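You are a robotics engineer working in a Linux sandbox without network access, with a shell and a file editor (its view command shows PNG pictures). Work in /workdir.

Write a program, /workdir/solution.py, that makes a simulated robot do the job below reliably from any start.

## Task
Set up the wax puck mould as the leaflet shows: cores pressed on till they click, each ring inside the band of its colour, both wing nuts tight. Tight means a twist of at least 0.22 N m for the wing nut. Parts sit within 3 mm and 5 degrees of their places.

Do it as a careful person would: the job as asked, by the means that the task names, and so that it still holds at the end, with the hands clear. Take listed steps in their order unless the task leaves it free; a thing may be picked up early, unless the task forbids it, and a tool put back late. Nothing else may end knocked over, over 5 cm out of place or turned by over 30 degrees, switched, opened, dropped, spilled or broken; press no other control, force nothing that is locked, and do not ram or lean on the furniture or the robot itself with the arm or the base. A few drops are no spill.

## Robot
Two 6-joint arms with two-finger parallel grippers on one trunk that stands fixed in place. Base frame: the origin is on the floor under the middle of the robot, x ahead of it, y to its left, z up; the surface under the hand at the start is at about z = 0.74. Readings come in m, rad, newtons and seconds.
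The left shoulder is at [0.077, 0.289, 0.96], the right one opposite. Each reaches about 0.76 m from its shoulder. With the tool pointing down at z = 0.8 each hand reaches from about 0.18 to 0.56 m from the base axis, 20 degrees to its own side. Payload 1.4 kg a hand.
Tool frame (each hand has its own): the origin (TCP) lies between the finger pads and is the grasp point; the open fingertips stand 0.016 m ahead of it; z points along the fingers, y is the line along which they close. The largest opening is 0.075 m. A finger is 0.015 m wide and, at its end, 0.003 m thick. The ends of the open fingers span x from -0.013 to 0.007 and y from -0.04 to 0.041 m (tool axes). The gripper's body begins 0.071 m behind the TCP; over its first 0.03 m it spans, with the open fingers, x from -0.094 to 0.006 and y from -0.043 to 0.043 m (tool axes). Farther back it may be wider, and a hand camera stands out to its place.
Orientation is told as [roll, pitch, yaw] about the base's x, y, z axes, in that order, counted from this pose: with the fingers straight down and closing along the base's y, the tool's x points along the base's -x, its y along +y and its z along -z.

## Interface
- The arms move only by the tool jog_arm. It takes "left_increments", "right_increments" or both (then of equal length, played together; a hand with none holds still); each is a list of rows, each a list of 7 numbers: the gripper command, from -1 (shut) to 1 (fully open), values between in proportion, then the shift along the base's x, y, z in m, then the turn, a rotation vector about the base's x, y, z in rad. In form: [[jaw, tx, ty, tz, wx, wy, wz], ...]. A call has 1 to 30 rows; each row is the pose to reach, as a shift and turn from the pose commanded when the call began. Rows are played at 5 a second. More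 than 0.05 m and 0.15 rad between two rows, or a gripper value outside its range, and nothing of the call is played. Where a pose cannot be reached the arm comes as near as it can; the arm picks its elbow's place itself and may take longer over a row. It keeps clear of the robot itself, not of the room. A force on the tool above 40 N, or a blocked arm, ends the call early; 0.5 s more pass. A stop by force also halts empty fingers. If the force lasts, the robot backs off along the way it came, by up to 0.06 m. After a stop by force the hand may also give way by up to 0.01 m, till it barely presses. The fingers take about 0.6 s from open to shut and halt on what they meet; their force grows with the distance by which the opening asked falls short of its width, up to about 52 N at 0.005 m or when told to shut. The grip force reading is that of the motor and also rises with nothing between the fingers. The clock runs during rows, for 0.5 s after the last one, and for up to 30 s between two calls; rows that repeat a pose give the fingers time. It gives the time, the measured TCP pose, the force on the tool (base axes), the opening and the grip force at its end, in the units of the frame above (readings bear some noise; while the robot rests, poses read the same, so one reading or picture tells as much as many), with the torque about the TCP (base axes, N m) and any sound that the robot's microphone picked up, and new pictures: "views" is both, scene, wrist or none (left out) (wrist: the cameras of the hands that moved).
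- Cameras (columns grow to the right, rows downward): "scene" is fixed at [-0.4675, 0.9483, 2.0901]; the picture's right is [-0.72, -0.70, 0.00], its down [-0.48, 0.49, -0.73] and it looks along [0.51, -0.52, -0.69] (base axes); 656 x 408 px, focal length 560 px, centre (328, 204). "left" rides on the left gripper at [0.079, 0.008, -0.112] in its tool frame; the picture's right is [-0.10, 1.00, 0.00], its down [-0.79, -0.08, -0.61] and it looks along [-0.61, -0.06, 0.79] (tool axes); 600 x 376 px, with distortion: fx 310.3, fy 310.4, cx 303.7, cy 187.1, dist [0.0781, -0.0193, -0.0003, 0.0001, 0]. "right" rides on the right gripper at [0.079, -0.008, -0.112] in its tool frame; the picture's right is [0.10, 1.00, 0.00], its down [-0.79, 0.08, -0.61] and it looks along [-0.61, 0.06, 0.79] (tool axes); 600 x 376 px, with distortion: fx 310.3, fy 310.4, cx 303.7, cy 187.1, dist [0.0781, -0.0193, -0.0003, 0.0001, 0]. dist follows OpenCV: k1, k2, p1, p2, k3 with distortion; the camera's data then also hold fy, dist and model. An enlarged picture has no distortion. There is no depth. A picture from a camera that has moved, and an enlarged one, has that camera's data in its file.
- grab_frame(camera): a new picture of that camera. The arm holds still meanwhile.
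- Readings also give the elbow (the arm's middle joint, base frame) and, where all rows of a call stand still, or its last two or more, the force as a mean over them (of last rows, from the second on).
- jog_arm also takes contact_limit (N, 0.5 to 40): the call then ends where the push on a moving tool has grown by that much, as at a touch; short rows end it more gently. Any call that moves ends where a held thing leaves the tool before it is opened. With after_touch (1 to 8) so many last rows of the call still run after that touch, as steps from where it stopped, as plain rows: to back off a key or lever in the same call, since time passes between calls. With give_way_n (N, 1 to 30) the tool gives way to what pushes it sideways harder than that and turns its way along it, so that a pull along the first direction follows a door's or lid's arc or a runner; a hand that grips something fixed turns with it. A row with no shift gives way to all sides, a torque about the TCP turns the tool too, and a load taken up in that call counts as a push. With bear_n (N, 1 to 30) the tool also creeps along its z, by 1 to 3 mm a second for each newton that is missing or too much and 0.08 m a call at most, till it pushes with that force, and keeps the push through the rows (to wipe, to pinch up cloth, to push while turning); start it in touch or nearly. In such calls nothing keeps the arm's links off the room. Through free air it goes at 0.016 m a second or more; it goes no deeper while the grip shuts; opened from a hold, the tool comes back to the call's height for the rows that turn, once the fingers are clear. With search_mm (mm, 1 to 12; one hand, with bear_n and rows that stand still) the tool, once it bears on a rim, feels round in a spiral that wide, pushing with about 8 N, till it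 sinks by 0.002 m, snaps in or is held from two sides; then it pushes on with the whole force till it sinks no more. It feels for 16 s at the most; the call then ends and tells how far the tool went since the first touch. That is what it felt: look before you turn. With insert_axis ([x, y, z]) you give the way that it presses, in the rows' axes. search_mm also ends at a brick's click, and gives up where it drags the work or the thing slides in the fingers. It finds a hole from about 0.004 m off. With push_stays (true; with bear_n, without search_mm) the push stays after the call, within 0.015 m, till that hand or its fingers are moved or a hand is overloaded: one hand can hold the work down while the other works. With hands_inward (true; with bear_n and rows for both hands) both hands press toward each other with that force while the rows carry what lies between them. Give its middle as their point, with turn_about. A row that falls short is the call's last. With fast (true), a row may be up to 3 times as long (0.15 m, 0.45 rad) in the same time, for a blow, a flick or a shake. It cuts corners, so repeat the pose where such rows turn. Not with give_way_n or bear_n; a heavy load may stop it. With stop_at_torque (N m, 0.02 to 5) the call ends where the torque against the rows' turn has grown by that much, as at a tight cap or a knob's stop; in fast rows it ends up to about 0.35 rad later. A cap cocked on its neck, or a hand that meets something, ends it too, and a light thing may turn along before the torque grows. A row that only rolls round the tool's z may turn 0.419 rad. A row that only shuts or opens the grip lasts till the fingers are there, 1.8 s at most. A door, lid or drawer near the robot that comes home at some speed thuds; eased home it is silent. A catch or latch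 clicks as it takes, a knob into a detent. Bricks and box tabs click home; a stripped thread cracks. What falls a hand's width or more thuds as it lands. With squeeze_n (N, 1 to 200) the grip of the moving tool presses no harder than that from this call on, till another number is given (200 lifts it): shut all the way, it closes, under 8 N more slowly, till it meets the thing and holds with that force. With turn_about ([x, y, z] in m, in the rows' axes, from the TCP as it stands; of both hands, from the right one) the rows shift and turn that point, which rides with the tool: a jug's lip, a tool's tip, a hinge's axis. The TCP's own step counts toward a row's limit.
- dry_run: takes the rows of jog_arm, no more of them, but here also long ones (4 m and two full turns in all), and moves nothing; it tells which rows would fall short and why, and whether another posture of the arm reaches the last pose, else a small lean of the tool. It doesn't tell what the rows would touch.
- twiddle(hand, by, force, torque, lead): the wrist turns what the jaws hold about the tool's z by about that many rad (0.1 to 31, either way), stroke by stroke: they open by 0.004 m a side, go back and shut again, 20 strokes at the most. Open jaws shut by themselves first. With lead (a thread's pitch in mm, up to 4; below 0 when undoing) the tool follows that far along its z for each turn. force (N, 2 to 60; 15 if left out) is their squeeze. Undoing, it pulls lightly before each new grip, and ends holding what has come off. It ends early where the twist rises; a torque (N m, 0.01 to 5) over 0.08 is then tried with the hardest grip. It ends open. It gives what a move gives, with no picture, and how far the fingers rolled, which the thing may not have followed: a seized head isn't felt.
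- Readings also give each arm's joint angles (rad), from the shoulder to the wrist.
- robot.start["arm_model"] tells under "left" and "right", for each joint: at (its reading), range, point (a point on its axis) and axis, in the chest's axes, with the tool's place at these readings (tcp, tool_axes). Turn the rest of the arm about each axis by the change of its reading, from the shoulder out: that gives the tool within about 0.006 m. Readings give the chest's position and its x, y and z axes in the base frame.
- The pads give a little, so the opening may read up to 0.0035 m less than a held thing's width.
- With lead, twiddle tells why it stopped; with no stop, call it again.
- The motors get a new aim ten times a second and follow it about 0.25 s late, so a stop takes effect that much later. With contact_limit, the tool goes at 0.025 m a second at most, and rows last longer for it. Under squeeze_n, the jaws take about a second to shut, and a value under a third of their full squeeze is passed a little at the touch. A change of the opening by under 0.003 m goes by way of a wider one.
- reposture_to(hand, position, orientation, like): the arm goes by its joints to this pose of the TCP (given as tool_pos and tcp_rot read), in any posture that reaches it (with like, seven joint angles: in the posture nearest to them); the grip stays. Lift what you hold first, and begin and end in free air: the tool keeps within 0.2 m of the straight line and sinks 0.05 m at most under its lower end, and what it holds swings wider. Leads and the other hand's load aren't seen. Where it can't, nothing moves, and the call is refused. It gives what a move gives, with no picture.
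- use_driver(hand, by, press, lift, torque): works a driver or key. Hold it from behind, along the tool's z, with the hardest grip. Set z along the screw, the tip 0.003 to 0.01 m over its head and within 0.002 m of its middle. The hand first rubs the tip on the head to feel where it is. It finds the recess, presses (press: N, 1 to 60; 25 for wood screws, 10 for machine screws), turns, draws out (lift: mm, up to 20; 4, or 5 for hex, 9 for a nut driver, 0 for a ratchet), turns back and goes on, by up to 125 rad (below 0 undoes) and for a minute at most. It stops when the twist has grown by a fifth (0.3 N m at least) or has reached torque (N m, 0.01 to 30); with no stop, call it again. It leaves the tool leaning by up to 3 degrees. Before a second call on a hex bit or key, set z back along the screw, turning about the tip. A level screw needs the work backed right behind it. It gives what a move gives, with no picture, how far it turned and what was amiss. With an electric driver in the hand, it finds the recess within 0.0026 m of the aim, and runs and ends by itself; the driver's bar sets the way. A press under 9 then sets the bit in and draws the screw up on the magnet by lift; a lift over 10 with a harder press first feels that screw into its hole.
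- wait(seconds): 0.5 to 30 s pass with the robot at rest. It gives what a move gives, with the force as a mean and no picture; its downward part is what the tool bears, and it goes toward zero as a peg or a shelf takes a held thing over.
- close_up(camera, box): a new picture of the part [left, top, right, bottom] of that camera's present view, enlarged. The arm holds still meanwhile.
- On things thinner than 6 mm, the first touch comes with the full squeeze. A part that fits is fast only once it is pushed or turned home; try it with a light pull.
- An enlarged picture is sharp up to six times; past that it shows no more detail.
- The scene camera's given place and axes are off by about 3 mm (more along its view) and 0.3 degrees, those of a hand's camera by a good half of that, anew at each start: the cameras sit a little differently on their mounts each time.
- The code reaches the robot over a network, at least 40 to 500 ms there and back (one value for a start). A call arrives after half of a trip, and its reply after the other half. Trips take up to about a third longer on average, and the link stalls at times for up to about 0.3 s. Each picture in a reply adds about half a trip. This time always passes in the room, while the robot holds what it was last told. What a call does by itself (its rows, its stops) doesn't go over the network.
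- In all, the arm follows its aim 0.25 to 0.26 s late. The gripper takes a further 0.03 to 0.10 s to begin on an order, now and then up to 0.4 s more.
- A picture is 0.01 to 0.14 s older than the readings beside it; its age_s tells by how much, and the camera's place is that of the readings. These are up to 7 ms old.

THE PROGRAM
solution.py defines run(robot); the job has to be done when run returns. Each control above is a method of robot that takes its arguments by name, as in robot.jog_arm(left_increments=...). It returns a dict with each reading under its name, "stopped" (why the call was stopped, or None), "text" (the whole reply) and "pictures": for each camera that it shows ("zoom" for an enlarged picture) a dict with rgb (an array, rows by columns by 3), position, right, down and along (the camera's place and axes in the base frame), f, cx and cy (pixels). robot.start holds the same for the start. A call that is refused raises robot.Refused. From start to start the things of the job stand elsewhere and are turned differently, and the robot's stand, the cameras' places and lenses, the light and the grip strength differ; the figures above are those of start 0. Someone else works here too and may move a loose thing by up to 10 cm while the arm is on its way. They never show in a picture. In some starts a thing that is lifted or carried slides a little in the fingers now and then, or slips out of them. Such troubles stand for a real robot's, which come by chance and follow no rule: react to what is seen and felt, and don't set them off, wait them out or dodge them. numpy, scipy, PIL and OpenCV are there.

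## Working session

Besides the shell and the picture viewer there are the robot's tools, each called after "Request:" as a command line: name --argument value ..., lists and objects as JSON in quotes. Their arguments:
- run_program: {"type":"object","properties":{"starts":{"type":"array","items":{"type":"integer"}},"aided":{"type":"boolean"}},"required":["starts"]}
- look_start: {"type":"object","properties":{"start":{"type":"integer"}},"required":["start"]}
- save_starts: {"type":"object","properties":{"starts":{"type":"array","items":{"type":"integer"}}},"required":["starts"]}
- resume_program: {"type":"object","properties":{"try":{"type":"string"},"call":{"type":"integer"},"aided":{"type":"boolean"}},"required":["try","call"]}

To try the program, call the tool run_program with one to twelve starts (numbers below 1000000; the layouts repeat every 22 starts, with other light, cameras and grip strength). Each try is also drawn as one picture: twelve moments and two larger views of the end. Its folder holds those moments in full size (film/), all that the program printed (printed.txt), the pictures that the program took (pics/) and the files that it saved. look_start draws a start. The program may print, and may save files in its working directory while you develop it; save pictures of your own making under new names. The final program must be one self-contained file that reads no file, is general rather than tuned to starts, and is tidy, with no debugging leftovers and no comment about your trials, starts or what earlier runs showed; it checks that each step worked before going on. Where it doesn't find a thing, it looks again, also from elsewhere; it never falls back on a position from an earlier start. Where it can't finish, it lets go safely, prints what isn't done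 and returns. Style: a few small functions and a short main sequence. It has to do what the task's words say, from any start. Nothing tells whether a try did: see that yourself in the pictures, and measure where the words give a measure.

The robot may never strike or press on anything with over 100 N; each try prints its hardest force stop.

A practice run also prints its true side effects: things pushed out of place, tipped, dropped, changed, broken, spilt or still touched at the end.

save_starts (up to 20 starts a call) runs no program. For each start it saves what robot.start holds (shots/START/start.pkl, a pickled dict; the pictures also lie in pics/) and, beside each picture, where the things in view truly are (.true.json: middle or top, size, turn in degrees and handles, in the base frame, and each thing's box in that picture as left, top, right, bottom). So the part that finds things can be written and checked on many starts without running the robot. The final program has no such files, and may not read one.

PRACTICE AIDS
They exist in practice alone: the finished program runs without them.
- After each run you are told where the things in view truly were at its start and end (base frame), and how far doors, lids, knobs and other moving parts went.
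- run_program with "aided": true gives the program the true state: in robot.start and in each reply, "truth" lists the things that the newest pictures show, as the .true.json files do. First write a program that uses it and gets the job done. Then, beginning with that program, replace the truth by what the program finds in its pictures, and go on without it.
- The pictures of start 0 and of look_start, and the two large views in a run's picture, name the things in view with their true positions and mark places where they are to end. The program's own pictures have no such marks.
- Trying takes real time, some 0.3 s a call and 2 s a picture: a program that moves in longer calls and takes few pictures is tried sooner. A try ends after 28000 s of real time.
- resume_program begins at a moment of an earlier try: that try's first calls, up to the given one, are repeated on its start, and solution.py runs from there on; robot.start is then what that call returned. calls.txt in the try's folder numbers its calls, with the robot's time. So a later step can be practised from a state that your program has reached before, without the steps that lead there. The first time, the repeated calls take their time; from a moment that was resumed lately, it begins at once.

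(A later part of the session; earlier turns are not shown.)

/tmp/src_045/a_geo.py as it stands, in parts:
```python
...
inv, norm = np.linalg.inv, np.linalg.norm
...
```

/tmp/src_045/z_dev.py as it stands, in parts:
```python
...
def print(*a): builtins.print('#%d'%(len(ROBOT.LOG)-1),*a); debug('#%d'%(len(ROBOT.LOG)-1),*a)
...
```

Request:
run_program --starts '[352,353,354,355,356,357,358,359,360,361,362]'

```text
start 352: the program ran to its end; ended at 1683 s after 747 calls; force stops 0; side effects: none; picture: runs/045_start352/film.png
truly, at the start (base frame, m): mould base middle [0.476, -0.057, 0.773], turned -91.0 degrees; stamp disc middle [0.458, 0.327, 0.762], turned -92.0 degrees; mould ring middle [0.605, 0.344, 0.755], turned 31.0 degrees; stamp disc middle [0.455, 0.261, 0.762], turned -92.0 degrees; mould ring middle [0.269, 0.225, 0.755], turned -76.0 degrees; stamp disc middle [0.452, 0.195, 0.762], turned -92.0 degrees; mould ring middle [0.54, 0.436, 0.755], turned 166.0 degrees; stamp disc middle [0.45, 0.129, 0.762], turned -92.0 degrees; mould ring middle [0.65, 0.049, 0.755], turned -89.0 degrees; clamp plate middle [0.634, -0.339, 0.756], turned 97.0 degrees; thick washer middle [0.502, -0.22, 0.742], turned -83.0 degrees; thick washer middle [0.233, -0.36, 0.742], turned -47.0 degrees; mould core middle [0.408, -0.289, 0.76], turned -150.0 degrees; mould core middle [0.446, -0.414, 0.76], turned -94.0 degrees; mould core middle [0.634, -0.104, 0.76], turned 15.0 degrees; mould core middle [0.674, -0.124, 0.76], turned 113.0 degrees
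truly, at the end (base frame, m): mould base middle [0.476, -0.057, 0.773], turned -91.0 degrees; stamp disc middle [0.517, -0.017, 0.758], turned -175.0 degrees; mould ring middle [0.436, -0.015, 0.769], turned -6.0 degrees; stamp disc middle [0.435, -0.097, 0.758], turned -85.0 degrees; mould ring middle [0.516, -0.017, 0.769], turned -108.0 degrees; stamp disc middle [0.437, -0.015, 0.758], turned -113.0 degrees; mould ring middle [0.435, -0.096, 0.769], turned 102.0 degrees; stamp disc middle [0.515, -0.099, 0.758], turned -116.0 degrees; mould ring middle [0.515, -0.098, 0.769], turned -90.0 degrees; clamp plate middle [0.475, -0.057, 0.801], turned 89.0 degrees; thick washer middle [0.479, 0.041, 0.792], turned -152.0 degrees; thick washer middle [0.474, -0.155, 0.792], turned -70.0 degrees; mould core middle [0.436, -0.097, 0.783], turned -124.0 degrees; mould core middle [0.437, -0.015, 0.783], turned -41.0 degrees; mould core middle [0.516, -0.099, 0.783], turned 10.0 degrees; mould core middle [0.517, -0.017, 0.783], turned 108.0 degrees
The mould is set up.

start 353: the program ran to its end; ended at 1571 s after 797 calls; force stops 0; side effects: none; picture: runs/045_start353/film.png
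truly, at the start (base frame, m): mould base middle [0.571, 0.115, 0.773], turned -159.0 degrees; stamp disc middle [0.513, 0.487, 0.762], turned -90.0 degrees; mould ring middle [0.563, 0.584, 0.755], turned 139.0 degrees; stamp disc middle [0.513, 0.421, 0.762], turned -90.0 degrees; mould ring middle [0.249, 0.335, 0.755], turned 50.0 degrees; stamp disc middle [0.513, 0.355, 0.762], turned -90.0 degrees; mould ring middle [0.646, 0.305, 0.755], turned -120.0 degrees; stamp disc middle [0.513, 0.289, 0.762], turned -90.0 degrees; mould ring middle [0.276, 0.211, 0.755], turned -5.0 degrees; clamp plate middle [0.576, -0.163, 0.756], turned -91.0 degrees; thick washer middle [0.378, -0.228, 0.742], turned -174.0 degrees; thick washer middle [0.386, 0.108, 0.742], turned 94.0 degrees; mould core middle [0.445, -0.146, 0.76], turned -158.0 degrees; mould core middle [0.426, -0.085, 0.76], turned 92.0 degrees; mould core middle [0.356, -0.057, 0.76], turned 37.0 degrees; mould core middle [0.464, -0.277, 0.76], turned -175.0 degrees
truly, at the end (base frame, m): mould base middle [0.571, 0.115, 0.773], turned -159.0 degrees; stamp disc middle [0.595, 0.167, 0.758], turned -128.0 degrees; mould ring middle [0.595, 0.167, 0.769], turned 97.0 degrees; stamp disc middle [0.623, 0.092, 0.758], turned -159.0 degrees; mould ring middle [0.518, 0.138, 0.769], turned -57.0 degrees; stamp disc middle [0.547, 0.063, 0.758], turned -171.0 degrees; mould ring middle [0.623, 0.091, 0.769], turned -144.0 degrees; stamp disc middle [0.519, 0.138, 0.758], turned -75.0 degrees; clamp plate middle [0.571, 0.113, 0.801], turned 21.0 degrees; thick washer middle [0.664, 0.149, 0.792], turned -157.0 degrees; mould core middle [0.624, 0.092, 0.783], turned -131.0 degrees; mould core middle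 [0.596, 0.167, 0.783], turned 123.0 degrees; mould core middle [0.519, 0.138, 0.783], turned 68.0 degrees; mould core middle [0.547, 0.063, 0.783], turned -141.0 degrees; wing nut middle [0.48, 0.08, 0.805], turned 42.0 degrees; wing nut middle [0.663, 0.149, 0.805], turned 130.0 degrees
The mould is set up.

start 354: the program ran to its end; ended at 1966 s after 823 calls; force stops 0; side effects: none; picture: runs/045_start354/film.png
truly, at the start (base frame, m): mould base middle [0.5, 0.112, 0.773], turned -98.0 degrees; stamp disc middle [0.465, 0.499, 0.762], turned -75.0 degrees; mould ring middle [0.641, 0.351, 0.755], turned -112.0 degrees; stamp disc middle [0.482, 0.435, 0.762], turned -75.0 degrees; mould ring middle [0.272, 0.433, 0.755], turned -155.0 degrees; stamp disc middle [0.499, 0.372, 0.762], turned -75.0 degrees; mould ring middle [0.344, 0.165, 0.755], turned -93.0 degrees; stamp disc middle [0.515, 0.308, 0.762], turned -75.0 degrees; mould ring middle [0.698, 0.478, 0.755], turned -8.0 degrees; clamp plate middle [0.56, -0.22, 0.756], turned -100.0 degrees; thick washer middle [0.339, 0.032, 0.742], turned 105.0 degrees; thick washer middle [0.32, -0.08, 0.742], turned 33.0 degrees; mould core middle [0.28, -0.029, 0.76], turned 110.0 degrees; mould core middle [0.64, 0.035, 0.76], turned 97.0 degrees; mould core middle [0.658, -0.04, 0.76], turned 134.0 degrees; mould core middle [0.387, -0.146, 0.76], turned 65.0 degrees
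truly, at the end (base frame, m): mould base middle [0.5, 0.112, 0.773], turned -98.0 degrees; stamp disc middle [0.454, 0.078, 0.758], turned -152.0 degrees; mould ring middle [0.466, 0.159, 0.769], turned -135.0 degrees; stamp disc middle [0.545, 0.147, 0.758], turned -179.0 degrees; mould ring middle [0.454, 0.078, 0.769], turned 104.0 degrees; stamp disc middle [0.466, 0.159, 0.758], turned -120.0 degrees; mould ring middle [0.545, 0.148, 0.769], turned -86.0 degrees; stamp disc middle [0.533, 0.066, 0.758], turned -79.0 degrees; mould ring middle [0.533, 0.066, 0.769], turned -56.0 degrees; clamp plate middle [0.499, 0.111, 0.801], turned -98.0 degrees; thick washer middle [0.515, 0.21, 0.792], turned -46.0 degrees; thick washer middle [0.486, 0.015, 0.792], turned 150.0 degrees; mould core middle [0.466, 0.159, 0.783], turned 147.0 degrees; mould core middle [0.534, 0.066, 0.783], turned 102.0 degrees; mould core middle [0.455, 0.078, 0.783], turned 155.0 degrees; mould core middle [0.546, 0.147, 0.783], turned 97.0 degrees
Setback: stopped in row 8 (left hand): the held thing left the tool; the commanded pose is now the measured one
The mould is set up.

start 355: the program ran to its end; ended at 1617 s after 775 calls; force stops 1, the hardest at 40 N; side effects: none; picture: runs/045_start355/film.png
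truly, at the start (base frame, m): mould base middle [0.455, -0.094, 0.773], turned -178.0 degrees; stamp disc middle [0.366, 0.294, 0.762], turned -87.0 degrees; mould ring middle [0.533, 0.29, 0.755], turned -118.0 degrees; stamp disc middle [0.369, 0.228, 0.762], turned -87.0 degrees; mould ring middle [0.567, 0.153, 0.755], turned -171.0 degrees; stamp disc middle [0.372, 0.162, 0.762], turned -87.0 degrees; mould ring middle [0.462, 0.383, 0.755], turned -71.0 degrees; stamp disc middle [0.375, 0.096, 0.762], turned -87.0 degrees; mould ring middle [0.709, 0.25, 0.755], turned -117.0 degrees; clamp plate middle [0.681, -0.409, 0.756], turned 176.0 degrees; thick washer middle [0.291, -0.227, 0.742], turned -141.0 degrees; thick washer middle [0.347, -0.367, 0.742], turned -141.0 degrees; mould core middle [0.576, -0.289, 0.76], turned 84.0 degrees; mould core middle [0.449, -0.473, 0.76], turned -128.0 degrees; mould core middle [0.491, -0.499, 0.76], turned -172.0 degrees; mould core middle [0.466, -0.293, 0.76], turned 144.0 degrees
truly, at the end (base frame, m): mould base middle [0.455, -0.094, 0.773], turned -178.0 degrees; stamp disc middle [0.413, -0.055, 0.758], turned -141.0 degrees; mould ring middle [0.415, -0.135, 0.769], turned -174.0 degrees; stamp disc middle [0.495, -0.053, 0.758], turned -80.0 degrees; mould ring middle [0.497, -0.132, 0.769], turned 163.0 degrees; stamp disc middle [0.497, -0.133, 0.758], turned -127.0 degrees; mould ring middle [0.413, -0.055, 0.769], turned -139.0 degrees; stamp disc middle [0.415, -0.135, 0.758], turned -129.0 degrees; mould ring middle [0.494, -0.052, 0.769], turned -147.0 degrees; clamp plate middle [0.456, -0.093, 0.801], turned -178.0 degrees; thick washer middle [0.357, -0.096, 0.792], turned -138.0 degrees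; thick washer middle [0.52, -0.043, 0.793], turned 165.0 degrees; mould core middle [0.495, -0.053, 0.783], turned 111.0 degrees; mould core middle [0.413, -0.055, 0.783], turned -66.0 degrees; mould core middle [0.497, -0.133, 0.783], turned -124.0 degrees; mould core middle [0.415, -0.135, 0.783], turned 171.0 degrees
Setback: stopped in row 1 (right hand): the force on the tool passed its limit at 40 N (the readings are from after the stop); the commanded pose is now the measured one
Setback: stopped in row 6 (right hand): the arm was blocked (hand on something outside); the commanded pose is now the measured one
The mould is set up.

start 356: the program ran to its end; ended at 1501 s after 711 calls; force stops 0; side effects: none; picture: runs/045_start356/film.png
truly, at the start (base frame, m): mould base middle [0.486, -0.201, 0.773], turned -83.0 degrees; stamp disc middle [0.293, 0.189, 0.762], turned -62.0 degrees; mould ring middle [0.645, -0.058, 0.755], turned 35.0 degrees; stamp disc middle [0.324, 0.131, 0.762], turned -62.0 degrees; mould ring middle [0.611, 0.189, 0.755], turned -127.0 degrees; stamp disc middle [0.355, 0.073, 0.762], turned -62.0 degrees; mould ring middle [0.51, 0.047, 0.755], turned -52.0 degrees; stamp disc middle [0.386, 0.015, 0.762], turned -62.0 degrees; mould ring middle [0.328, -0.093, 0.755], turned -45.0 degrees; clamp plate middle [0.596, -0.513, 0.756], turned -8.0 degrees; thick washer middle [0.281, -0.581, 0.742], turned 112.0 degrees; thick washer middle [0.494, -0.37, 0.742], turned 121.0 degrees; mould core middle [0.664, -0.186, 0.76], turned 91.0 degrees; mould core middle [0.278, -0.472, 0.76], turned -14.0 degrees; mould core middle [0.243, -0.446, 0.76], turned -116.0 degrees; mould core middle [0.363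, -0.574, 0.76], turned -98.0 degrees
truly, at the end (base frame, m): mould base middle [0.486, -0.201, 0.773], turned -83.0 degrees; stamp disc middle [0.441, -0.166, 0.758], turned -120.0 degrees; mould ring middle [0.441, -0.165, 0.769], turned 52.0 degrees; stamp disc middle [0.521, -0.156, 0.758], turned -150.0 degrees; mould ring middle [0.521, -0.155, 0.769], turned -152.0 degrees; stamp disc middle [0.53, -0.238, 0.758], turned -127.0 degrees; mould ring middle [0.45, -0.247, 0.769], turned -81.0 degrees; stamp disc middle [0.451, -0.247, 0.758], turned -145.0 degrees; mould ring middle [0.53, -0.238, 0.769], turned -72.0 degrees; clamp plate middle [0.485, -0.202, 0.801], turned 97.0 degrees; thick washer middle [0.475, -0.105, 0.792], turned -124.0 degrees; thick washer middle [0.497, -0.298, 0.792], turned -5.0 degrees; mould core middle [0.521, -0.156, 0.783], turned 98.0 degrees; mould core middle [0.451, -0.247, 0.783], turned 32.0 degrees; mould core middle [0.442, -0.165, 0.783], turned 10.0 degrees; mould core middle [0.531, -0.237, 0.783], turned -49.0 degrees
The mould is set up.

start 357: the program ran to its end; ended at 1859 s after 782 calls; force stops 0; side effects: none; picture: runs/045_start357/film.png
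truly, at the start (base frame, m): mould base middle [0.545, 0.0, 0.773], turned -90.0 degrees; stamp disc middle [0.508, 0.398, 0.762], turned -80.0 degrees; mould ring middle [0.675, 0.292, 0.755], turned 28.0 degrees; stamp disc middle [0.52, 0.333, 0.762], turned -80.0 degrees; mould ring middle [0.694, 0.028, 0.755], turned 116.0 degrees; stamp disc middle [0.532, 0.268, 0.762], turned -80.0 degrees; mould ring middle [0.389, -0.025, 0.755], turned 59.0 degrees; stamp disc middle [0.544, 0.203, 0.762], turned -80.0 degrees; mould ring middle [0.372, 0.207, 0.755], turned 135.0 degrees; clamp plate middle [0.682, -0.293, 0.756], turned -92.0 degrees; thick washer middle [0.307, -0.035, 0.742], turned -172.0 degrees; thick washer middle [0.244, -0.169, 0.742], turned 151.0 degrees; mould core middle [0.517, -0.413, 0.76], turned 31.0 degrees; mould core middle [0.334, -0.248, 0.76], turned -14.0 degrees; mould core middle [0.564, -0.436, 0.76], turned 93.0 degrees; mould core middle [0.495, -0.29, 0.76], turned -48.0 degrees
truly, at the end (base frame, m): mould base middle [0.545, 0.0, 0.773], turned -90.0 degrees; stamp disc middle [0.584, -0.041, 0.758], turned -66.0 degrees; mould ring middle [0.584, -0.041, 0.769], turned -3.0 degrees; stamp disc middle [0.584, 0.041, 0.758], turned -73.0 degrees; mould ring middle [0.504, -0.042, 0.769], turned 72.0 degrees; stamp disc middle [0.504, 0.041, 0.758], turned -109.0 degrees; mould ring middle [0.584, 0.042, 0.769], turned 74.0 degrees; stamp disc middle [0.504, -0.041, 0.758], turned -81.0 degrees; mould ring middle [0.504, 0.041, 0.769], turned 120.0 degrees; clamp plate middle [0.544, -0.001, 0.801], turned -90.0 degrees; thick washer middle [0.545, -0.097, 0.792], turned 167.0 degrees; thick washer middle [0.544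, 0.097, 0.792], turned 13.0 degrees; mould core middle [0.585, -0.041, 0.783], turned 72.0 degrees; mould core middle [0.585, 0.041, 0.783], turned 14.0 degrees; mould core middle [0.505, 0.041, 0.783], turned 151.0 degrees; mould core middle [0.505, -0.041, 0.783], turned -23.0 degrees
Setback: the washer is not where it was
The mould is set up.

start 358: the program ran to its end; ended at 1766 s after 846 calls; force stops 0; side effects: none; picture: runs/045_start358/film.png
truly, at the start (base frame, m): mould base middle [0.559, -0.103, 0.773], turned 83.0 degrees; stamp disc middle [0.46, 0.289, 0.762], turned -90.0 degrees; mould ring middle [0.536, 0.447, 0.755], turned -159.0 degrees; stamp disc middle [0.46, 0.223, 0.762], turned -90.0 degrees; mould ring middle [0.271, -0.037, 0.755], turned 101.0 degrees; stamp disc middle [0.46, 0.157, 0.762], turned -90.0 degrees; mould ring middle [0.557, 0.129, 0.755], turned 145.0 degrees; stamp disc middle [0.46, 0.091, 0.762], turned -90.0 degrees; mould ring middle [0.618, 0.316, 0.755], turned -39.0 degrees; clamp plate middle [0.58, -0.442, 0.756], turned -1.0 degrees; thick washer middle [0.359, -0.151, 0.742], turned -8.0 degrees; thick washer middle [0.417, -0.481, 0.742], turned 115.0 degrees; mould core middle [0.438, -0.251, 0.76], turned 178.0 degrees; mould core middle [0.471, -0.26, 0.76], turned -178.0 degrees; mould core middle [0.32, -0.315, 0.76], turned 146.0 degrees; mould core middle [0.342, -0.359, 0.76], turned -117.0 degrees
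truly, at the end (base frame, m): mould base middle [0.559, -0.103, 0.773], turned 83.0 degrees; stamp disc middle [0.514, -0.138, 0.758], turned -77.0 degrees; stamp disc middle [0.524, -0.057, 0.758], turned -110.0 degrees; mould ring middle [0.603, -0.068, 0.769], turned 61.0 degrees; stamp disc middle [0.604, -0.067, 0.758], turned -116.0 degrees; mould ring middle [0.514, -0.138, 0.769], turned 113.0 degrees; stamp disc middle [0.594, -0.149, 0.758], turned -113.0 degrees; mould ring middle [0.524, -0.057, 0.769], turned -81.0 degrees; clamp plate middle [0.558, -0.104, 0.801], turned 83.0 degrees; thick washer middle [0.572, -0.005, 0.792], turned -99.0 degrees; thick washer middle [0.548, -0.2, 0.792], turned -153.0 degrees; mould core middle [0.604, -0.067, 0.783], turned -152.0 degrees; mould core middle [0.594, -0.148, 0.783], turned -168.0 degrees; mould core middle [0.525, -0.057, 0.783], turned -116.0 degrees; mould core middle [0.515, -0.139, 0.783], turned -82.0 degrees; wing nut middle [0.571, -0.006, 0.805], turned 125.0 degrees
Setback: stopped in row 14 (right hand): the held thing left the tool; the commanded pose is now the measured one
The mould is set up.

start 359: the program ran to its end; ended at 1562 s after 721 calls; force stops 0; side effects: none; picture: runs/045_start359/film.png
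truly, at the start (base frame, m): mould base middle [0.38, -0.09, 0.773], turned -175.0 degrees; stamp disc middle [0.485, 0.306, 0.762], turned -98.0 degrees; mould ring middle [0.625, 0.171, 0.755], turned -155.0 degrees; stamp disc middle [0.476, 0.241, 0.762], turned -98.0 degrees; mould ring middle [0.584, 0.053, 0.755], turned -135.0 degrees; stamp disc middle [0.467, 0.176, 0.762], turned -98.0 degrees; mould ring middle [0.26, 0.15, 0.755], turned -171.0 degrees; stamp disc middle [0.459, 0.11, 0.762], turned -98.0 degrees; mould ring middle [0.364, 0.118, 0.755], turned -37.0 degrees; clamp plate middle [0.562, -0.324, 0.756], turned -161.0 degrees; thick washer middle [0.579, -0.126, 0.742], turned -110.0 degrees; thick washer middle [0.324, -0.266, 0.742], turned -85.0 degrees; mould core middle [0.534, -0.019, 0.76], turned 39.0 degrees; mould core middle [0.553, -0.063, 0.76], turned 0.0 degrees; mould core middle [0.639, -0.14, 0.76], turned 34.0 degrees; mould core middle [0.382, -0.297, 0.76], turned -78.0 degrees
truly, at the end (base frame, m): mould base middle [0.38, -0.09, 0.773], turned -175.0 degrees; stamp disc middle [0.416, -0.047, 0.758], turned -144.0 degrees; mould ring middle [0.342, -0.134, 0.769], turned 164.0 degrees; stamp disc middle [0.342, -0.134, 0.758], turned -80.0 degrees; mould ring middle [0.334, -0.054, 0.769], turned -159.0 degrees; stamp disc middle [0.335, -0.054, 0.758], turned 17.0 degrees; stamp disc middle [0.424, -0.127, 0.758], turned -119.0 degrees; mould ring middle [0.416, -0.046, 0.769], turned -51.0 degrees; clamp plate middle [0.379, -0.091, 0.801], turned -175.0 degrees; thick washer middle [0.478, -0.081, 0.792], turned -57.0 degrees; thick washer middle [0.283, -0.1, 0.792], turned -124.0 degrees; mould core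 middle [0.335, -0.054, 0.783], turned 53.0 degrees; mould core middle [0.417, -0.047, 0.783], turned 9.0 degrees; mould core middle [0.424, -0.127, 0.783], turned 49.0 degrees; mould core middle [0.342, -0.134, 0.783], turned -47.0 degrees; wing nut middle [0.477, -0.082, 0.805], turned 166.0 degrees
Setback: stopped in row 3 (left hand): the held thing left the tool; the commanded pose is now the measured one
The mould is set up.

start 360: the program ran to its end; ended at 1536 s after 728 calls; force stops 0; side effects: none; picture: runs/045_start360/film.png
truly, at the start (base frame, m): mould base middle [0.52, 0.048, 0.773], turned -92.0 degrees; stamp disc middle [0.343, 0.415, 0.762], turned -70.0 degrees; mould ring middle [0.669, 0.259, 0.755], turned 37.0 degrees; stamp disc middle [0.366, 0.353, 0.762], turned -70.0 degrees; mould ring middle [0.542, 0.451, 0.755], turned -59.0 degrees; stamp disc middle [0.389, 0.291, 0.762], turned -70.0 degrees; mould ring middle [0.358, 0.121, 0.755], turned 160.0 degrees; stamp disc middle [0.412, 0.23, 0.762], turned -70.0 degrees; mould ring middle [0.66, 0.013, 0.755], turned -31.0 degrees; clamp plate middle [0.684, -0.318, 0.756], turned -75.0 degrees; thick washer middle [0.393, -0.025, 0.742], turned 24.0 degrees; thick washer middle [0.468, -0.379, 0.742], turned -64.0 degrees; mould core middle [0.453, -0.135, 0.76], turned 18.0 degrees; mould core middle [0.372, -0.121, 0.76], turned 20.0 degrees; mould core middle [0.593, -0.106, 0.76], turned -102.0 degrees; mould core middle [0.609, -0.153, 0.76], turned -112.0 degrees
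truly, at the end (base frame, m): mould base middle [0.52, 0.048, 0.773], turned -92.0 degrees; stamp disc middle [0.478, 0.009, 0.758], turned -178.0 degrees; mould ring middle [0.481, 0.091, 0.769], turned 17.0 degrees; stamp disc middle [0.481, 0.091, 0.758], turned 158.0 degrees; mould ring middle [0.561, 0.088, 0.769], turned -114.0 degrees; stamp disc middle [0.558, 0.005, 0.758], turned -50.0 degrees; mould ring middle [0.478, 0.009, 0.769], turned 150.0 degrees; stamp disc middle [0.561, 0.088, 0.758], turned -84.0 degrees; mould ring middle [0.558, 0.005, 0.769], turned -5.0 degrees; clamp plate middle [0.519, 0.047, 0.801], turned -92.0 degrees; thick washer middle [0.525, 0.146, 0.792], turned -76.0 degrees; thick washer middle [0.517, -0.049, 0.792], turned -66.0 degrees; mould core middle [0.479, 0.009, 0.783], turned 32.0 degrees; mould core middle [0.562, 0.088, 0.783], turned 50.0 degrees; mould core middle [0.559, 0.006, 0.783], turned -89.0 degrees; mould core middle [0.482, 0.091, 0.783], turned -82.0 degrees
The mould is set up.

start 361: the program ran to its end; ended at 1478 s after 756 calls; force stops 0; side effects: none; picture: runs/045_start361/film.png
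truly, at the start (base frame, m): mould base middle [0.434, -0.182, 0.773], turned 7.0 degrees; stamp disc middle [0.461, 0.162, 0.762], turned -93.0 degrees; mould ring middle [0.549, 0.21, 0.755], turned 84.0 degrees; stamp disc middle [0.457, 0.097, 0.762], turned -93.0 degrees; mould ring middle [0.361, 0.259, 0.755], turned -135.0 degrees; stamp disc middle [0.453, 0.031, 0.762], turned -93.0 degrees; mould ring middle [0.639, 0.067, 0.755], turned -97.0 degrees; stamp disc middle [0.449, -0.035, 0.762], turned -93.0 degrees; mould ring middle [0.62, -0.085, 0.755], turned 44.0 degrees; clamp plate middle [0.628, -0.554, 0.756], turned 27.0 degrees; thick washer middle [0.63, -0.238, 0.742], turned 46.0 degrees; thick washer middle [0.398, -0.521, 0.742], turned -149.0 degrees; mould core middle [0.697, -0.246, 0.76], turned 47.0 degrees; mould core middle [0.491, -0.406, 0.76], turned 105.0 degrees; mould core middle [0.611, -0.3, 0.76], turned -173.0 degrees; wing nut middle [0.439, -0.463, 0.75], turned 125.0 degrees
truly, at the end (base frame, m): mould base middle [0.434, -0.182, 0.773], turned 7.0 degrees; stamp disc middle [0.388, -0.147, 0.758], turned -79.0 degrees; mould ring middle [0.47, -0.137, 0.769], turned 51.0 degrees; stamp disc middle [0.479, -0.217, 0.758], turned -121.0 degrees; mould ring middle [0.479, -0.217, 0.769], turned 179.0 degrees; stamp disc middle [0.469, -0.137, 0.758], turned -141.0 degrees; mould ring middle [0.388, -0.147, 0.769], turned -133.0 degrees; stamp disc middle [0.398, -0.227, 0.758], turned -114.0 degrees; mould ring middle [0.398, -0.227, 0.769], turned 38.0 degrees; clamp plate middle [0.433, -0.181, 0.801], turned 7.0 degrees; thick washer middle [0.531, -0.169, 0.792], turned -133.0 degrees; thick washer middle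 [0.338, -0.195, 0.792], turned -157.0 degrees; mould core middle [0.48, -0.217, 0.783], turned 56.0 degrees; mould core middle [0.398, -0.227, 0.783], turned -108.0 degrees; mould core middle [0.389, -0.147, 0.783], turned 142.0 degrees; mould core middle [0.47, -0.137, 0.783], turned -150.0 degrees
The mould is set up.

start 362: the program ran to its end; ended at 1761 s after 791 calls; force stops 0; side effects: none; picture: runs/045_start362/film.png
truly, at the start (base frame, m): mould base middle [0.434, -0.129, 0.773], turned 172.0 degrees; stamp disc middle [0.409, 0.235, 0.762], turned -111.0 degrees; mould ring middle [0.446, 0.375, 0.755], turned -153.0 degrees; stamp disc middle [0.385, 0.174, 0.762], turned -111.0 degrees; mould ring middle [0.524, 0.272, 0.755], turned 14.0 degrees; stamp disc middle [0.361, 0.112, 0.762], turned -111.0 degrees; mould ring middle [0.669, -0.086, 0.755], turned -30.0 degrees; stamp disc middle [0.337, 0.051, 0.762], turned -111.0 degrees; mould ring middle [0.653, 0.176, 0.755], turned 108.0 degrees; clamp plate middle [0.602, -0.348, 0.756], turned -90.0 degrees; thick washer middle [0.595, -0.076, 0.742], turned -129.0 degrees; thick washer middle [0.341, -0.308, 0.742], turned -68.0 degrees; mould core middle [0.587, -0.131, 0.76], turned -7.0 degrees; mould core middle [0.381, -0.278, 0.76], turned -155.0 degrees; mould core middle [0.565, -0.536, 0.76], turned -124.0 degrees; mould core middle [0.412, -0.401, 0.76], turned 24.0 degrees
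truly, at the end (base frame, m): mould base middle [0.434, -0.129, 0.773], turned 172.0 degrees; stamp disc middle [0.399, -0.084, 0.758], turned -167.0 degrees; mould ring middle [0.387, -0.163, 0.769], turned 140.0 degrees; mould ring middle [0.398, -0.083, 0.769], turned -40.0 degrees; mould ring middle [0.481, -0.096, 0.769], turned 75.0 degrees; clamp plate middle [0.433, -0.13, 0.801], turned -8.0 degrees; thick washer middle [0.338, -0.115, 0.792], turned 5.0 degrees; thick washer middle [0.532, -0.143, 0.792], turned 153.0 degrees; mould core middle [0.48, -0.095, 0.783], turned 0.0 degrees; mould core middle [0.388, -0.163, 0.783], turned -132.0 degrees; mould core middle [0.469, -0.175, 0.783], turned -79.0 degrees; mould core middle [0.399, -0.084, 0.783], turned 71.0 degrees; wing nut middle [0.531, -0.143, 0.805], turned 11.0 degrees; wing nut middle [0.337, -0.115, 0.805], turned 172.0 degrees
Setback: the teal ring is not where it was
The mould is set up.
```

```bash
cd /workdir/dev; ls ../runs/045_start355 ../runs/045_start355/pics | head -20; grep -n -i "stopped\|blocked\|heard\|snap\|thud" ../runs/045_start355/calls.txt | cut -c1-220 | head -40; cat fp.py; sed -n 1,5p ../runs/045_start355/calls.txt | cut -c1-300
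```

```text
../runs/045_start355:
calls.txt
film
film.png
pics
printed.txt
solution.py

../runs/045_start355/pics:
000_left.json
000_left.png
000_right.json
000_right.png
000_scene.json
000_scene.png
005_right.json
005_right.png
008_right.json
008_right.png
011_right.json
# fp.py run cols scale call,call,...   pictures of a final (no log) run by call number
import sys,glob,cv2,numpy as np,json
d='/workdir/runs/'+sys.argv[1]
calls=[int(l.split()[0]) for l in open(d+'/calls.txt') if l.split()[-1] in('close_up','grab_frame')]
fs=sorted(f for f in glob.glob(d+'/pics/*.png') if '/000_' not in f)
print(len(calls),len(fs))
m=dict(zip(calls,fs)); ims=[]
ks=sys.argv[4]
ks=[k for k in calls if int(ks.split('-')[0])<=k<=int(ks.split('-')[1])] if '-' in ks else list(map(int,ks.split(',')))
s=float(sys.argv[3]); c=int(sys.argv[2])
for k in ks:
    im=cv2.resize(cv2.imread(m[k]),(int(600*s),int(376*s))); j=json.load(open(m[k][:-4]+'.json'))
    print(k,np.round(j['position'],4),np.round(j['along'],2))
    cv2.putText(im,str(k),(3,14),0,.5,(0,255,255)); ims.append(im)
while len(ims)%c: ims.append(ims[0]*0)
cv2.imwrite('/tmp/a.png',np.vstack([np.hstack(ims[i:i+c]) for i in range(0,len(ims),c)]))
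1 3.0 s jog_arm
2 6.2 s jog_arm
3 11.1 s jog_arm
4 11.3 s grab_frame
5 14.4 s jog_arm
```

View /workdir/runs/045_start355/film.png

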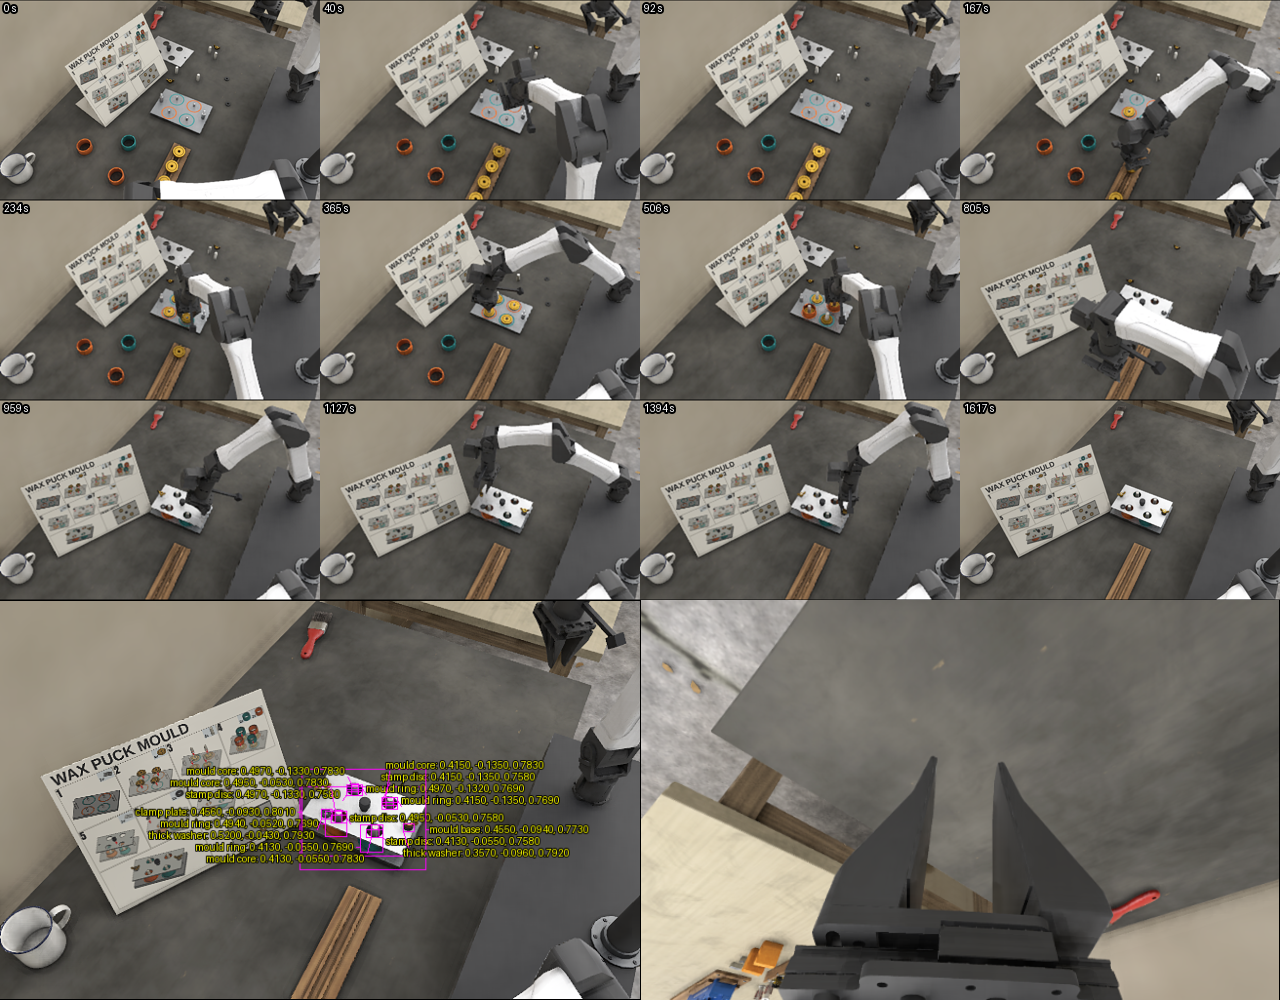

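```bash
cd /workdir/dev; awk '$2>540 && $2<900' ../runs/045_start355/calls.txt | awk '{printf "%s:%s%s ", $1, $2, ($4=="jog_arm"?"":"P")}'; echo; ls ../runs/045_start355/film
```

```text
302:540.4 303:541.9 304:543.2 305:544.5 306:547.0 307:547.1P 308:547.5P 309:552.8 310:553.0P 311:555.0 312:556.9 313:558.2 314:559.5 315:560.8 316:561.0P 317:562.9 318:563.1P 319:565.3 320:570.0 321:570.2P 322:570.6P 323:572.8 324:576.7 325:578.2 326:579.6 327:580.9 328:583.2 329:583.4P 330:583.7P 331:589.0 332:593.7 333:593.9P 334:598.6 335:598.8P 336:600.9 337:602.8 338:604.1 339:604.3P 340:605.8 341:606.0P 342:609.1 343:613.4 344:613.6P 345:616.3 346:620.4 347:623.5 348:624.8 349:626.1 350:628.6 351:628.8P 352:633.3 353:633.5P 354:635.4 355:636.9 356:638.2 357:639.9 358:640.2P 359:642.0 360:642.2P 361:644.5 362:648.9 363:649.1P 364:649.4P 365:649.7P 366:651.8 367:656.3 368:658.2 369:659.5 370:660.8 371:662.8 372:663.0P 373:663.4P 374:667.6 375:667.8P 376:670.1 377:671.6 378:673.1 379:673.3P 380:675.1 381:675.3P 382:677.6 383:681.3 384:681.5P 385:681.9P 386:682.2P 387:684.6 388:687.9 389:689.8 390:690.7 391:692.0 392:696.4 393:700.8 394:701.1P 395:701.4P 396:703.4 397:703.6P 398:703.9P 399:706.1 400:706.3P 401:706.6P 402:709.2 403:709.4P 404:709.7P 405:713.0 406:716.9 407:717.1P 408:717.4P 409:719.4 410:719.6P 411:719.9P 412:722.0 413:722.2P 414:722.5P 415:725.1 416:725.3P 417:725.6P 418:728.8 419:764.3 420:764.5P 421:766.2 422:767.7 423:769.2 424:770.8 425:772.3 426:774.4 427:774.6P 428:776.2 429:777.7 430:779.2 431:780.7 432:782.8 433:783.0P 434:784.7 435:786.2 436:787.7 437:789.2 438:791.0 439:796.1 440:799.9 441:800.0P 442:800.4P 443:802.4 444:802.6P 445:802.9P 446:805.5 447:805.6P 448:805.9P 449:808.5 450:808.7P 451:809.0P 452:812.2 453:815.9 454:816.0P 455:816.3P 456:818.4 457:818.7P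 458:819.0P 459:821.2 460:821.4P 461:821.7P 462:824.3 463:824.5P 464:824.8P 465:828.0 466:862.8 467:863.0P 468:863.4P 469:863.7P 470:869.8 471:870.0P 472:872.0 473:873.8 474:875.1 475:876.4 476:877.7 477:879.4 478:879.6P 479:881.2 480:882.5 481:884.3 482:884.5P 483:886.1 484:886.3P 485:888.9 486:892.0 487:892.2P 488:892.9P 489:893.2P 490:895.4 
00_0s.png
01_40s.png
02_92s.png
03_167s.png
04_234s.png
05_365s.png
06_506s.png
07_805s.png
08_959s.png
09_1127s.png
10_1394s.png
11_1617s.png
```

```bash
cd /workdir/dev; python3 fp.py 045_start355 4 0.55 333-386
```

```text
236 236
333 [ 0.2641 -0.0835  0.8852] [ 0.98 -0.01 -0.18]
335 [ 0.5474 -0.3887  0.848 ] [ 0.97 -0.13 -0.19]
339 [ 0.5431 -0.3917  0.8026] [ 0.97 -0.11 -0.21]
341 [ 0.5432 -0.3916  0.8026] [ 0.97 -0.11 -0.21]
344 [ 0.3164 -0.0964  0.9028] [ 0.99  0.   -0.17]
351 [ 0.285  -0.0883  0.8929] [ 0.98 -0.   -0.22]
353 [ 0.2353 -0.3563  0.8628] [ 0.85 -0.11 -0.52]
358 [ 0.2316 -0.3564  0.835 ] [ 0.84 -0.11 -0.53]
360 [ 0.2317 -0.3561  0.8351] [ 0.84 -0.11 -0.53]
363 [ 0.4492 -0.1433  0.9301] [ 0.75  0.41 -0.52]
364 [ 0.4484 -0.1442  0.9278] [ 0.75  0.41 -0.53]
365 [ 0.4484 -0.1442  0.9278] [ 0.75  0.41 -0.53]
372 [ 0.4387 -0.1488  0.8997] [ 0.74  0.4  -0.55]
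373 [ 0.4387 -0.1488  0.8997] [ 0.74  0.4  -0.55]
375 [ 0.2115 -0.2209  0.9008] [ 0.64 -0.07 -0.77]
379 [ 0.2103 -0.2182  0.8645] [ 0.62 -0.07 -0.78]
381 [ 0.2117 -0.2177  0.8647] [ 0.62 -0.08 -0.78]
384 [ 0.2987 -0.1472  0.9669] [ 0.48  0.41 -0.78]
385 [ 0.2986 -0.1469  0.9668] [ 0.48  0.41 -0.77]
386 [ 0.2985 -0.1469  0.9668] [ 0.48  0.41 -0.77]
```

View /tmp/a.png

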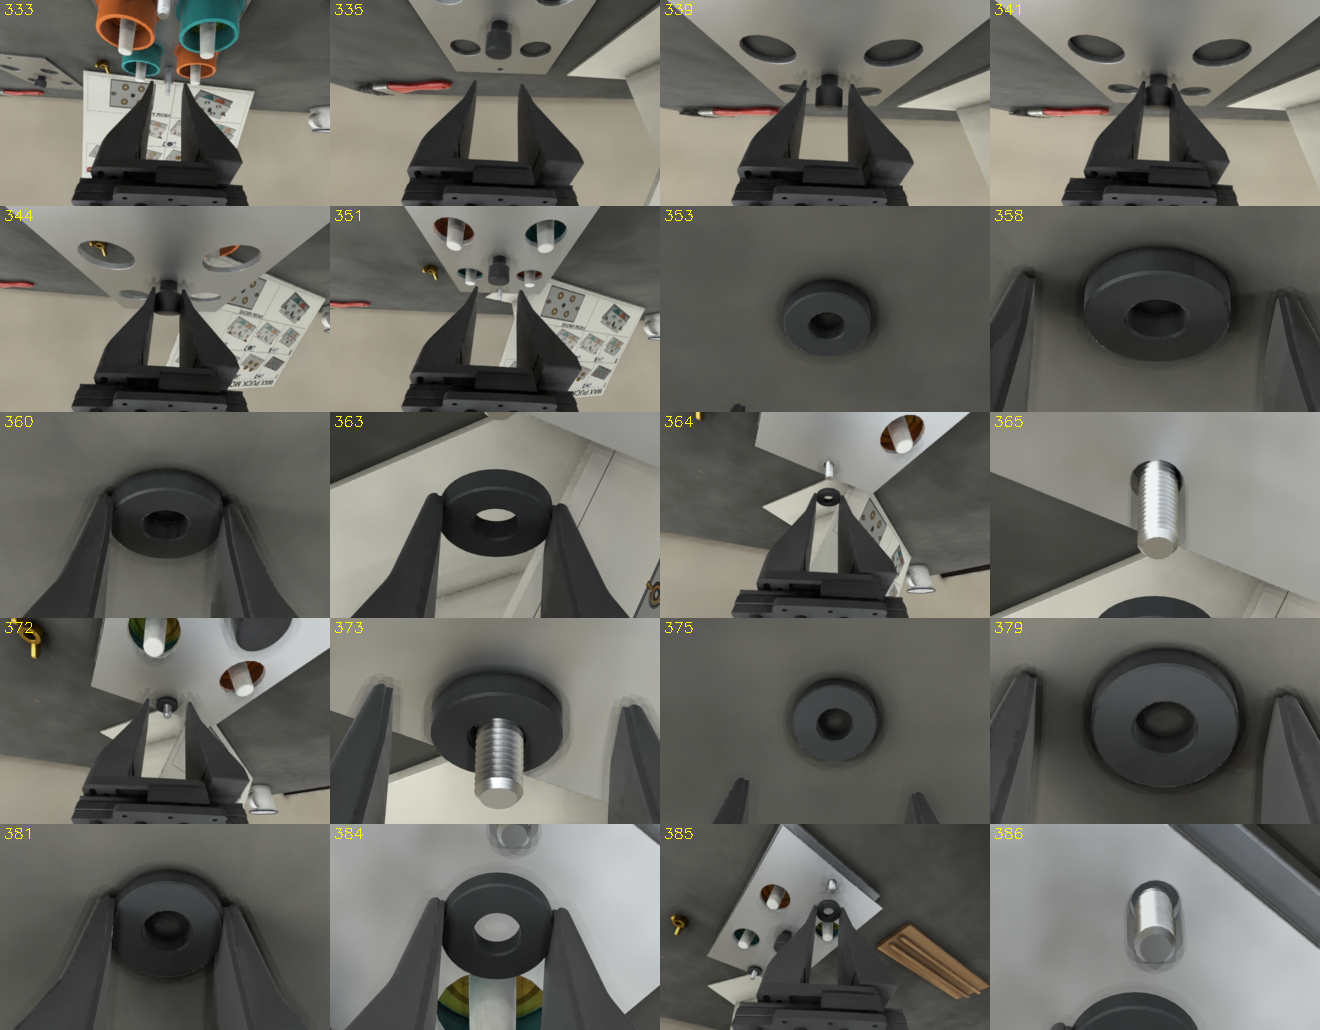

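```bash
cd /workdir/dev; python3 fp.py 045_start355 4 0.55 420,427,433,467,468,469,471,478,482,484,487,488,489; awk '$2>890 && $2<1000' ../runs/045_start355/calls.txt | awk '{printf "%s:%s%s ", $1, $2, ($4=="jog_arm"?"":"P")}'
```

```text
236 236
420 [0.5074 0.0347 0.944 ] [ 0.12 -0.62 -0.78]
427 [0.5023 0.0389 0.927 ] [ 0.12 -0.61 -0.78]
433 [0.5024 0.0397 0.9247] [ 0.12 -0.61 -0.78]
467 [ 0.3034 -0.034   0.9408] [ 0.46 -0.44 -0.77]
468 [ 0.3034 -0.0341  0.9408] [ 0.46 -0.44 -0.77]
469 [ 0.3034 -0.0341  0.9408] [ 0.46 -0.44 -0.77]
471 [ 0.4691 -0.2734  0.8665] [ 0.8   0.38 -0.45]
478 [ 0.4632 -0.2656  0.8278] [ 0.81  0.36 -0.47]
482 [ 0.4657 -0.268   0.8274] [ 0.81  0.36 -0.47]
484 [ 0.466  -0.268   0.8274] [ 0.81  0.36 -0.47]
487 [ 0.4757 -0.1808  0.9211] [ 0.56  0.69 -0.45]
488 [ 0.4757 -0.1808  0.921 ] [ 0.56  0.69 -0.45]
489 [ 0.4757 -0.1808  0.921 ] [ 0.56  0.69 -0.45]
486:892.0 487:892.2P 488:892.9P 489:893.2P 490:895.4 491:900.0 492:900.1P 493:901.0P 494:906.5 495:908.0 496:910.7 497:912.0 498:913.3 499:915.4 500:915.6P 501:915.9P 502:922.0 503:922.2P 504:924.4 505:926.1 506:927.8 507:928.0P 508:929.7 509:931.1 510:932.4 511:933.8 512:935.7 513:935.8P 514:937.7 515:937.9P 516:940.5 517:945.4 518:945.6P 519:946.3P 520:946.6P 521:949.0 522:952.3 523:953.8 524:956.5 525:957.8 526:959.1 527:961.0 528:961.2P 529:961.5P 530:965.2 531:965.4P 532:965.7P 533:969.3 534:969.5P 535:972.7 536:974.0 537:977.9 538:979.9 539:986.6 540:986.9P 541:990.4 542:991.7 543:998.4 
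```

View /tmp/a.png

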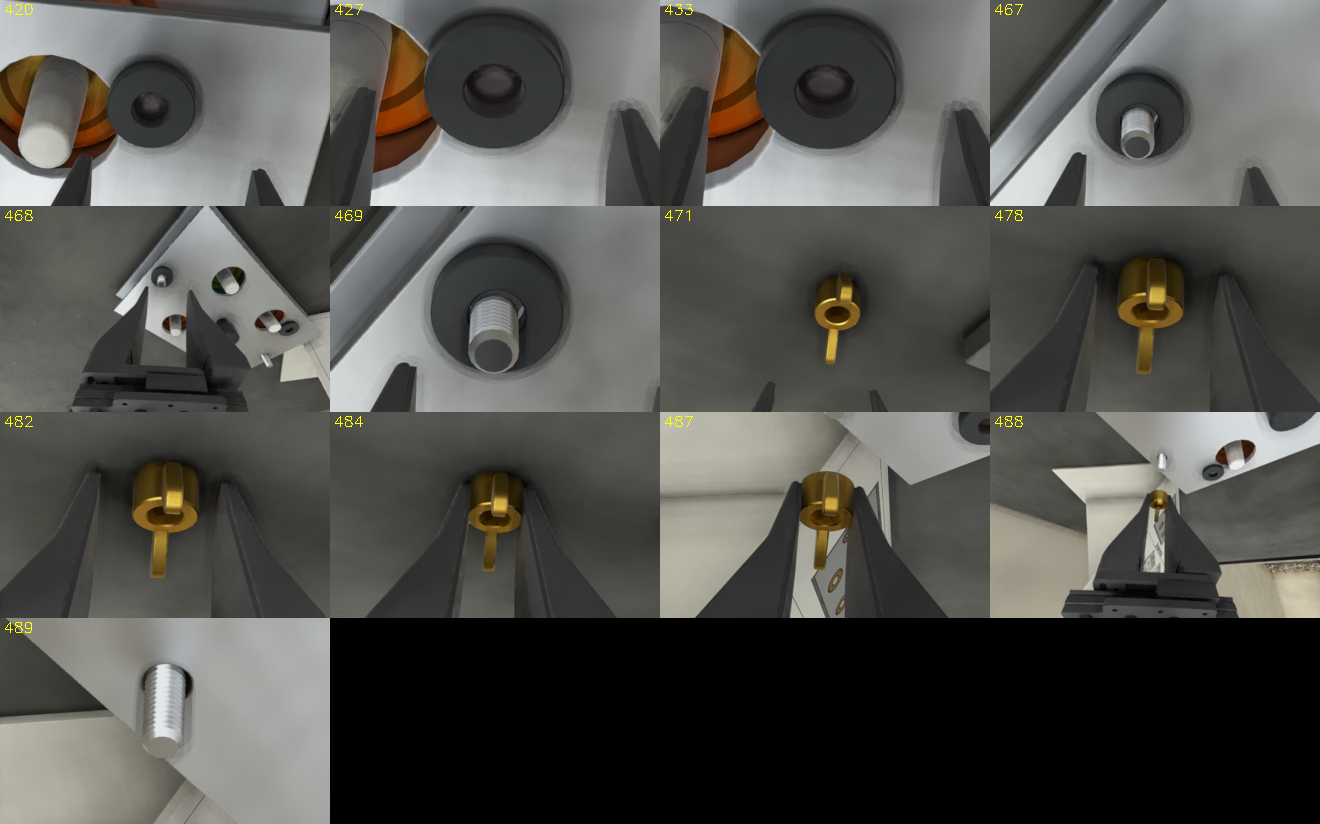

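```bash
cd /workdir/dev; cat > lf.py <<'E'
# how much the leaflet's patch changed between the first and the last film frame
import sys,glob,cv2,numpy as np
for a in sys.argv[1:]:
  for d in sorted(glob.glob(f'/workdir/runs/{a}*')):
    fs=sorted(glob.glob(d+'/film/*.png'))
    if len(fs)<12: continue
    A,B=(cv2.imread(f).astype(np.float32).mean(2) for f in (fs[0],fs[-1]))
    m=(A>np.percentile(A,100)*.72).astype(np.uint8); m=cv2.morphologyEx(m,cv2.MORPH_CLOSE,np.ones((7,7))); m=cv2.morphologyEx(m,cv2.MORPH_OPEN,np.ones((5,5)))
    lap=np.abs(cv2.Laplacian(A,-1))>25
    n,lab,st,_=cv2.connectedComponentsWithStats(m)
    k=1+np.argmax([lap[lab==i].sum() for i in range(1,n)])
    mask=(lab==k).astype(np.uint8)
    p=cv2.goodFeaturesToTrack(A.astype(np.uint8),80,.05,6,mask=mask)
    q,s,e=cv2.calcOpticalFlowPyrLK(A.astype(np.uint8),B.astype(np.uint8),p,None,winSize=(15,15),maxLevel=2)
    mv=np.linalg.norm((q-p)[:,0],axis=1)
    st_=int(d.split('start')[1].split('_')[0])
    print(d.split('/')[-1],'L%d'%(st_%22),A.shape,'%.1f %.1f'%(np.median(mv),np.percentile(mv,80)),'  <<<<' if np.median(mv)>.4 else '')
E
python3 lf.py 038 039 040 041 043 044 045 | awk '{print $1,$2,$5,$6,$7}' | column -c 200
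```

```text
bash: column: command not found
```

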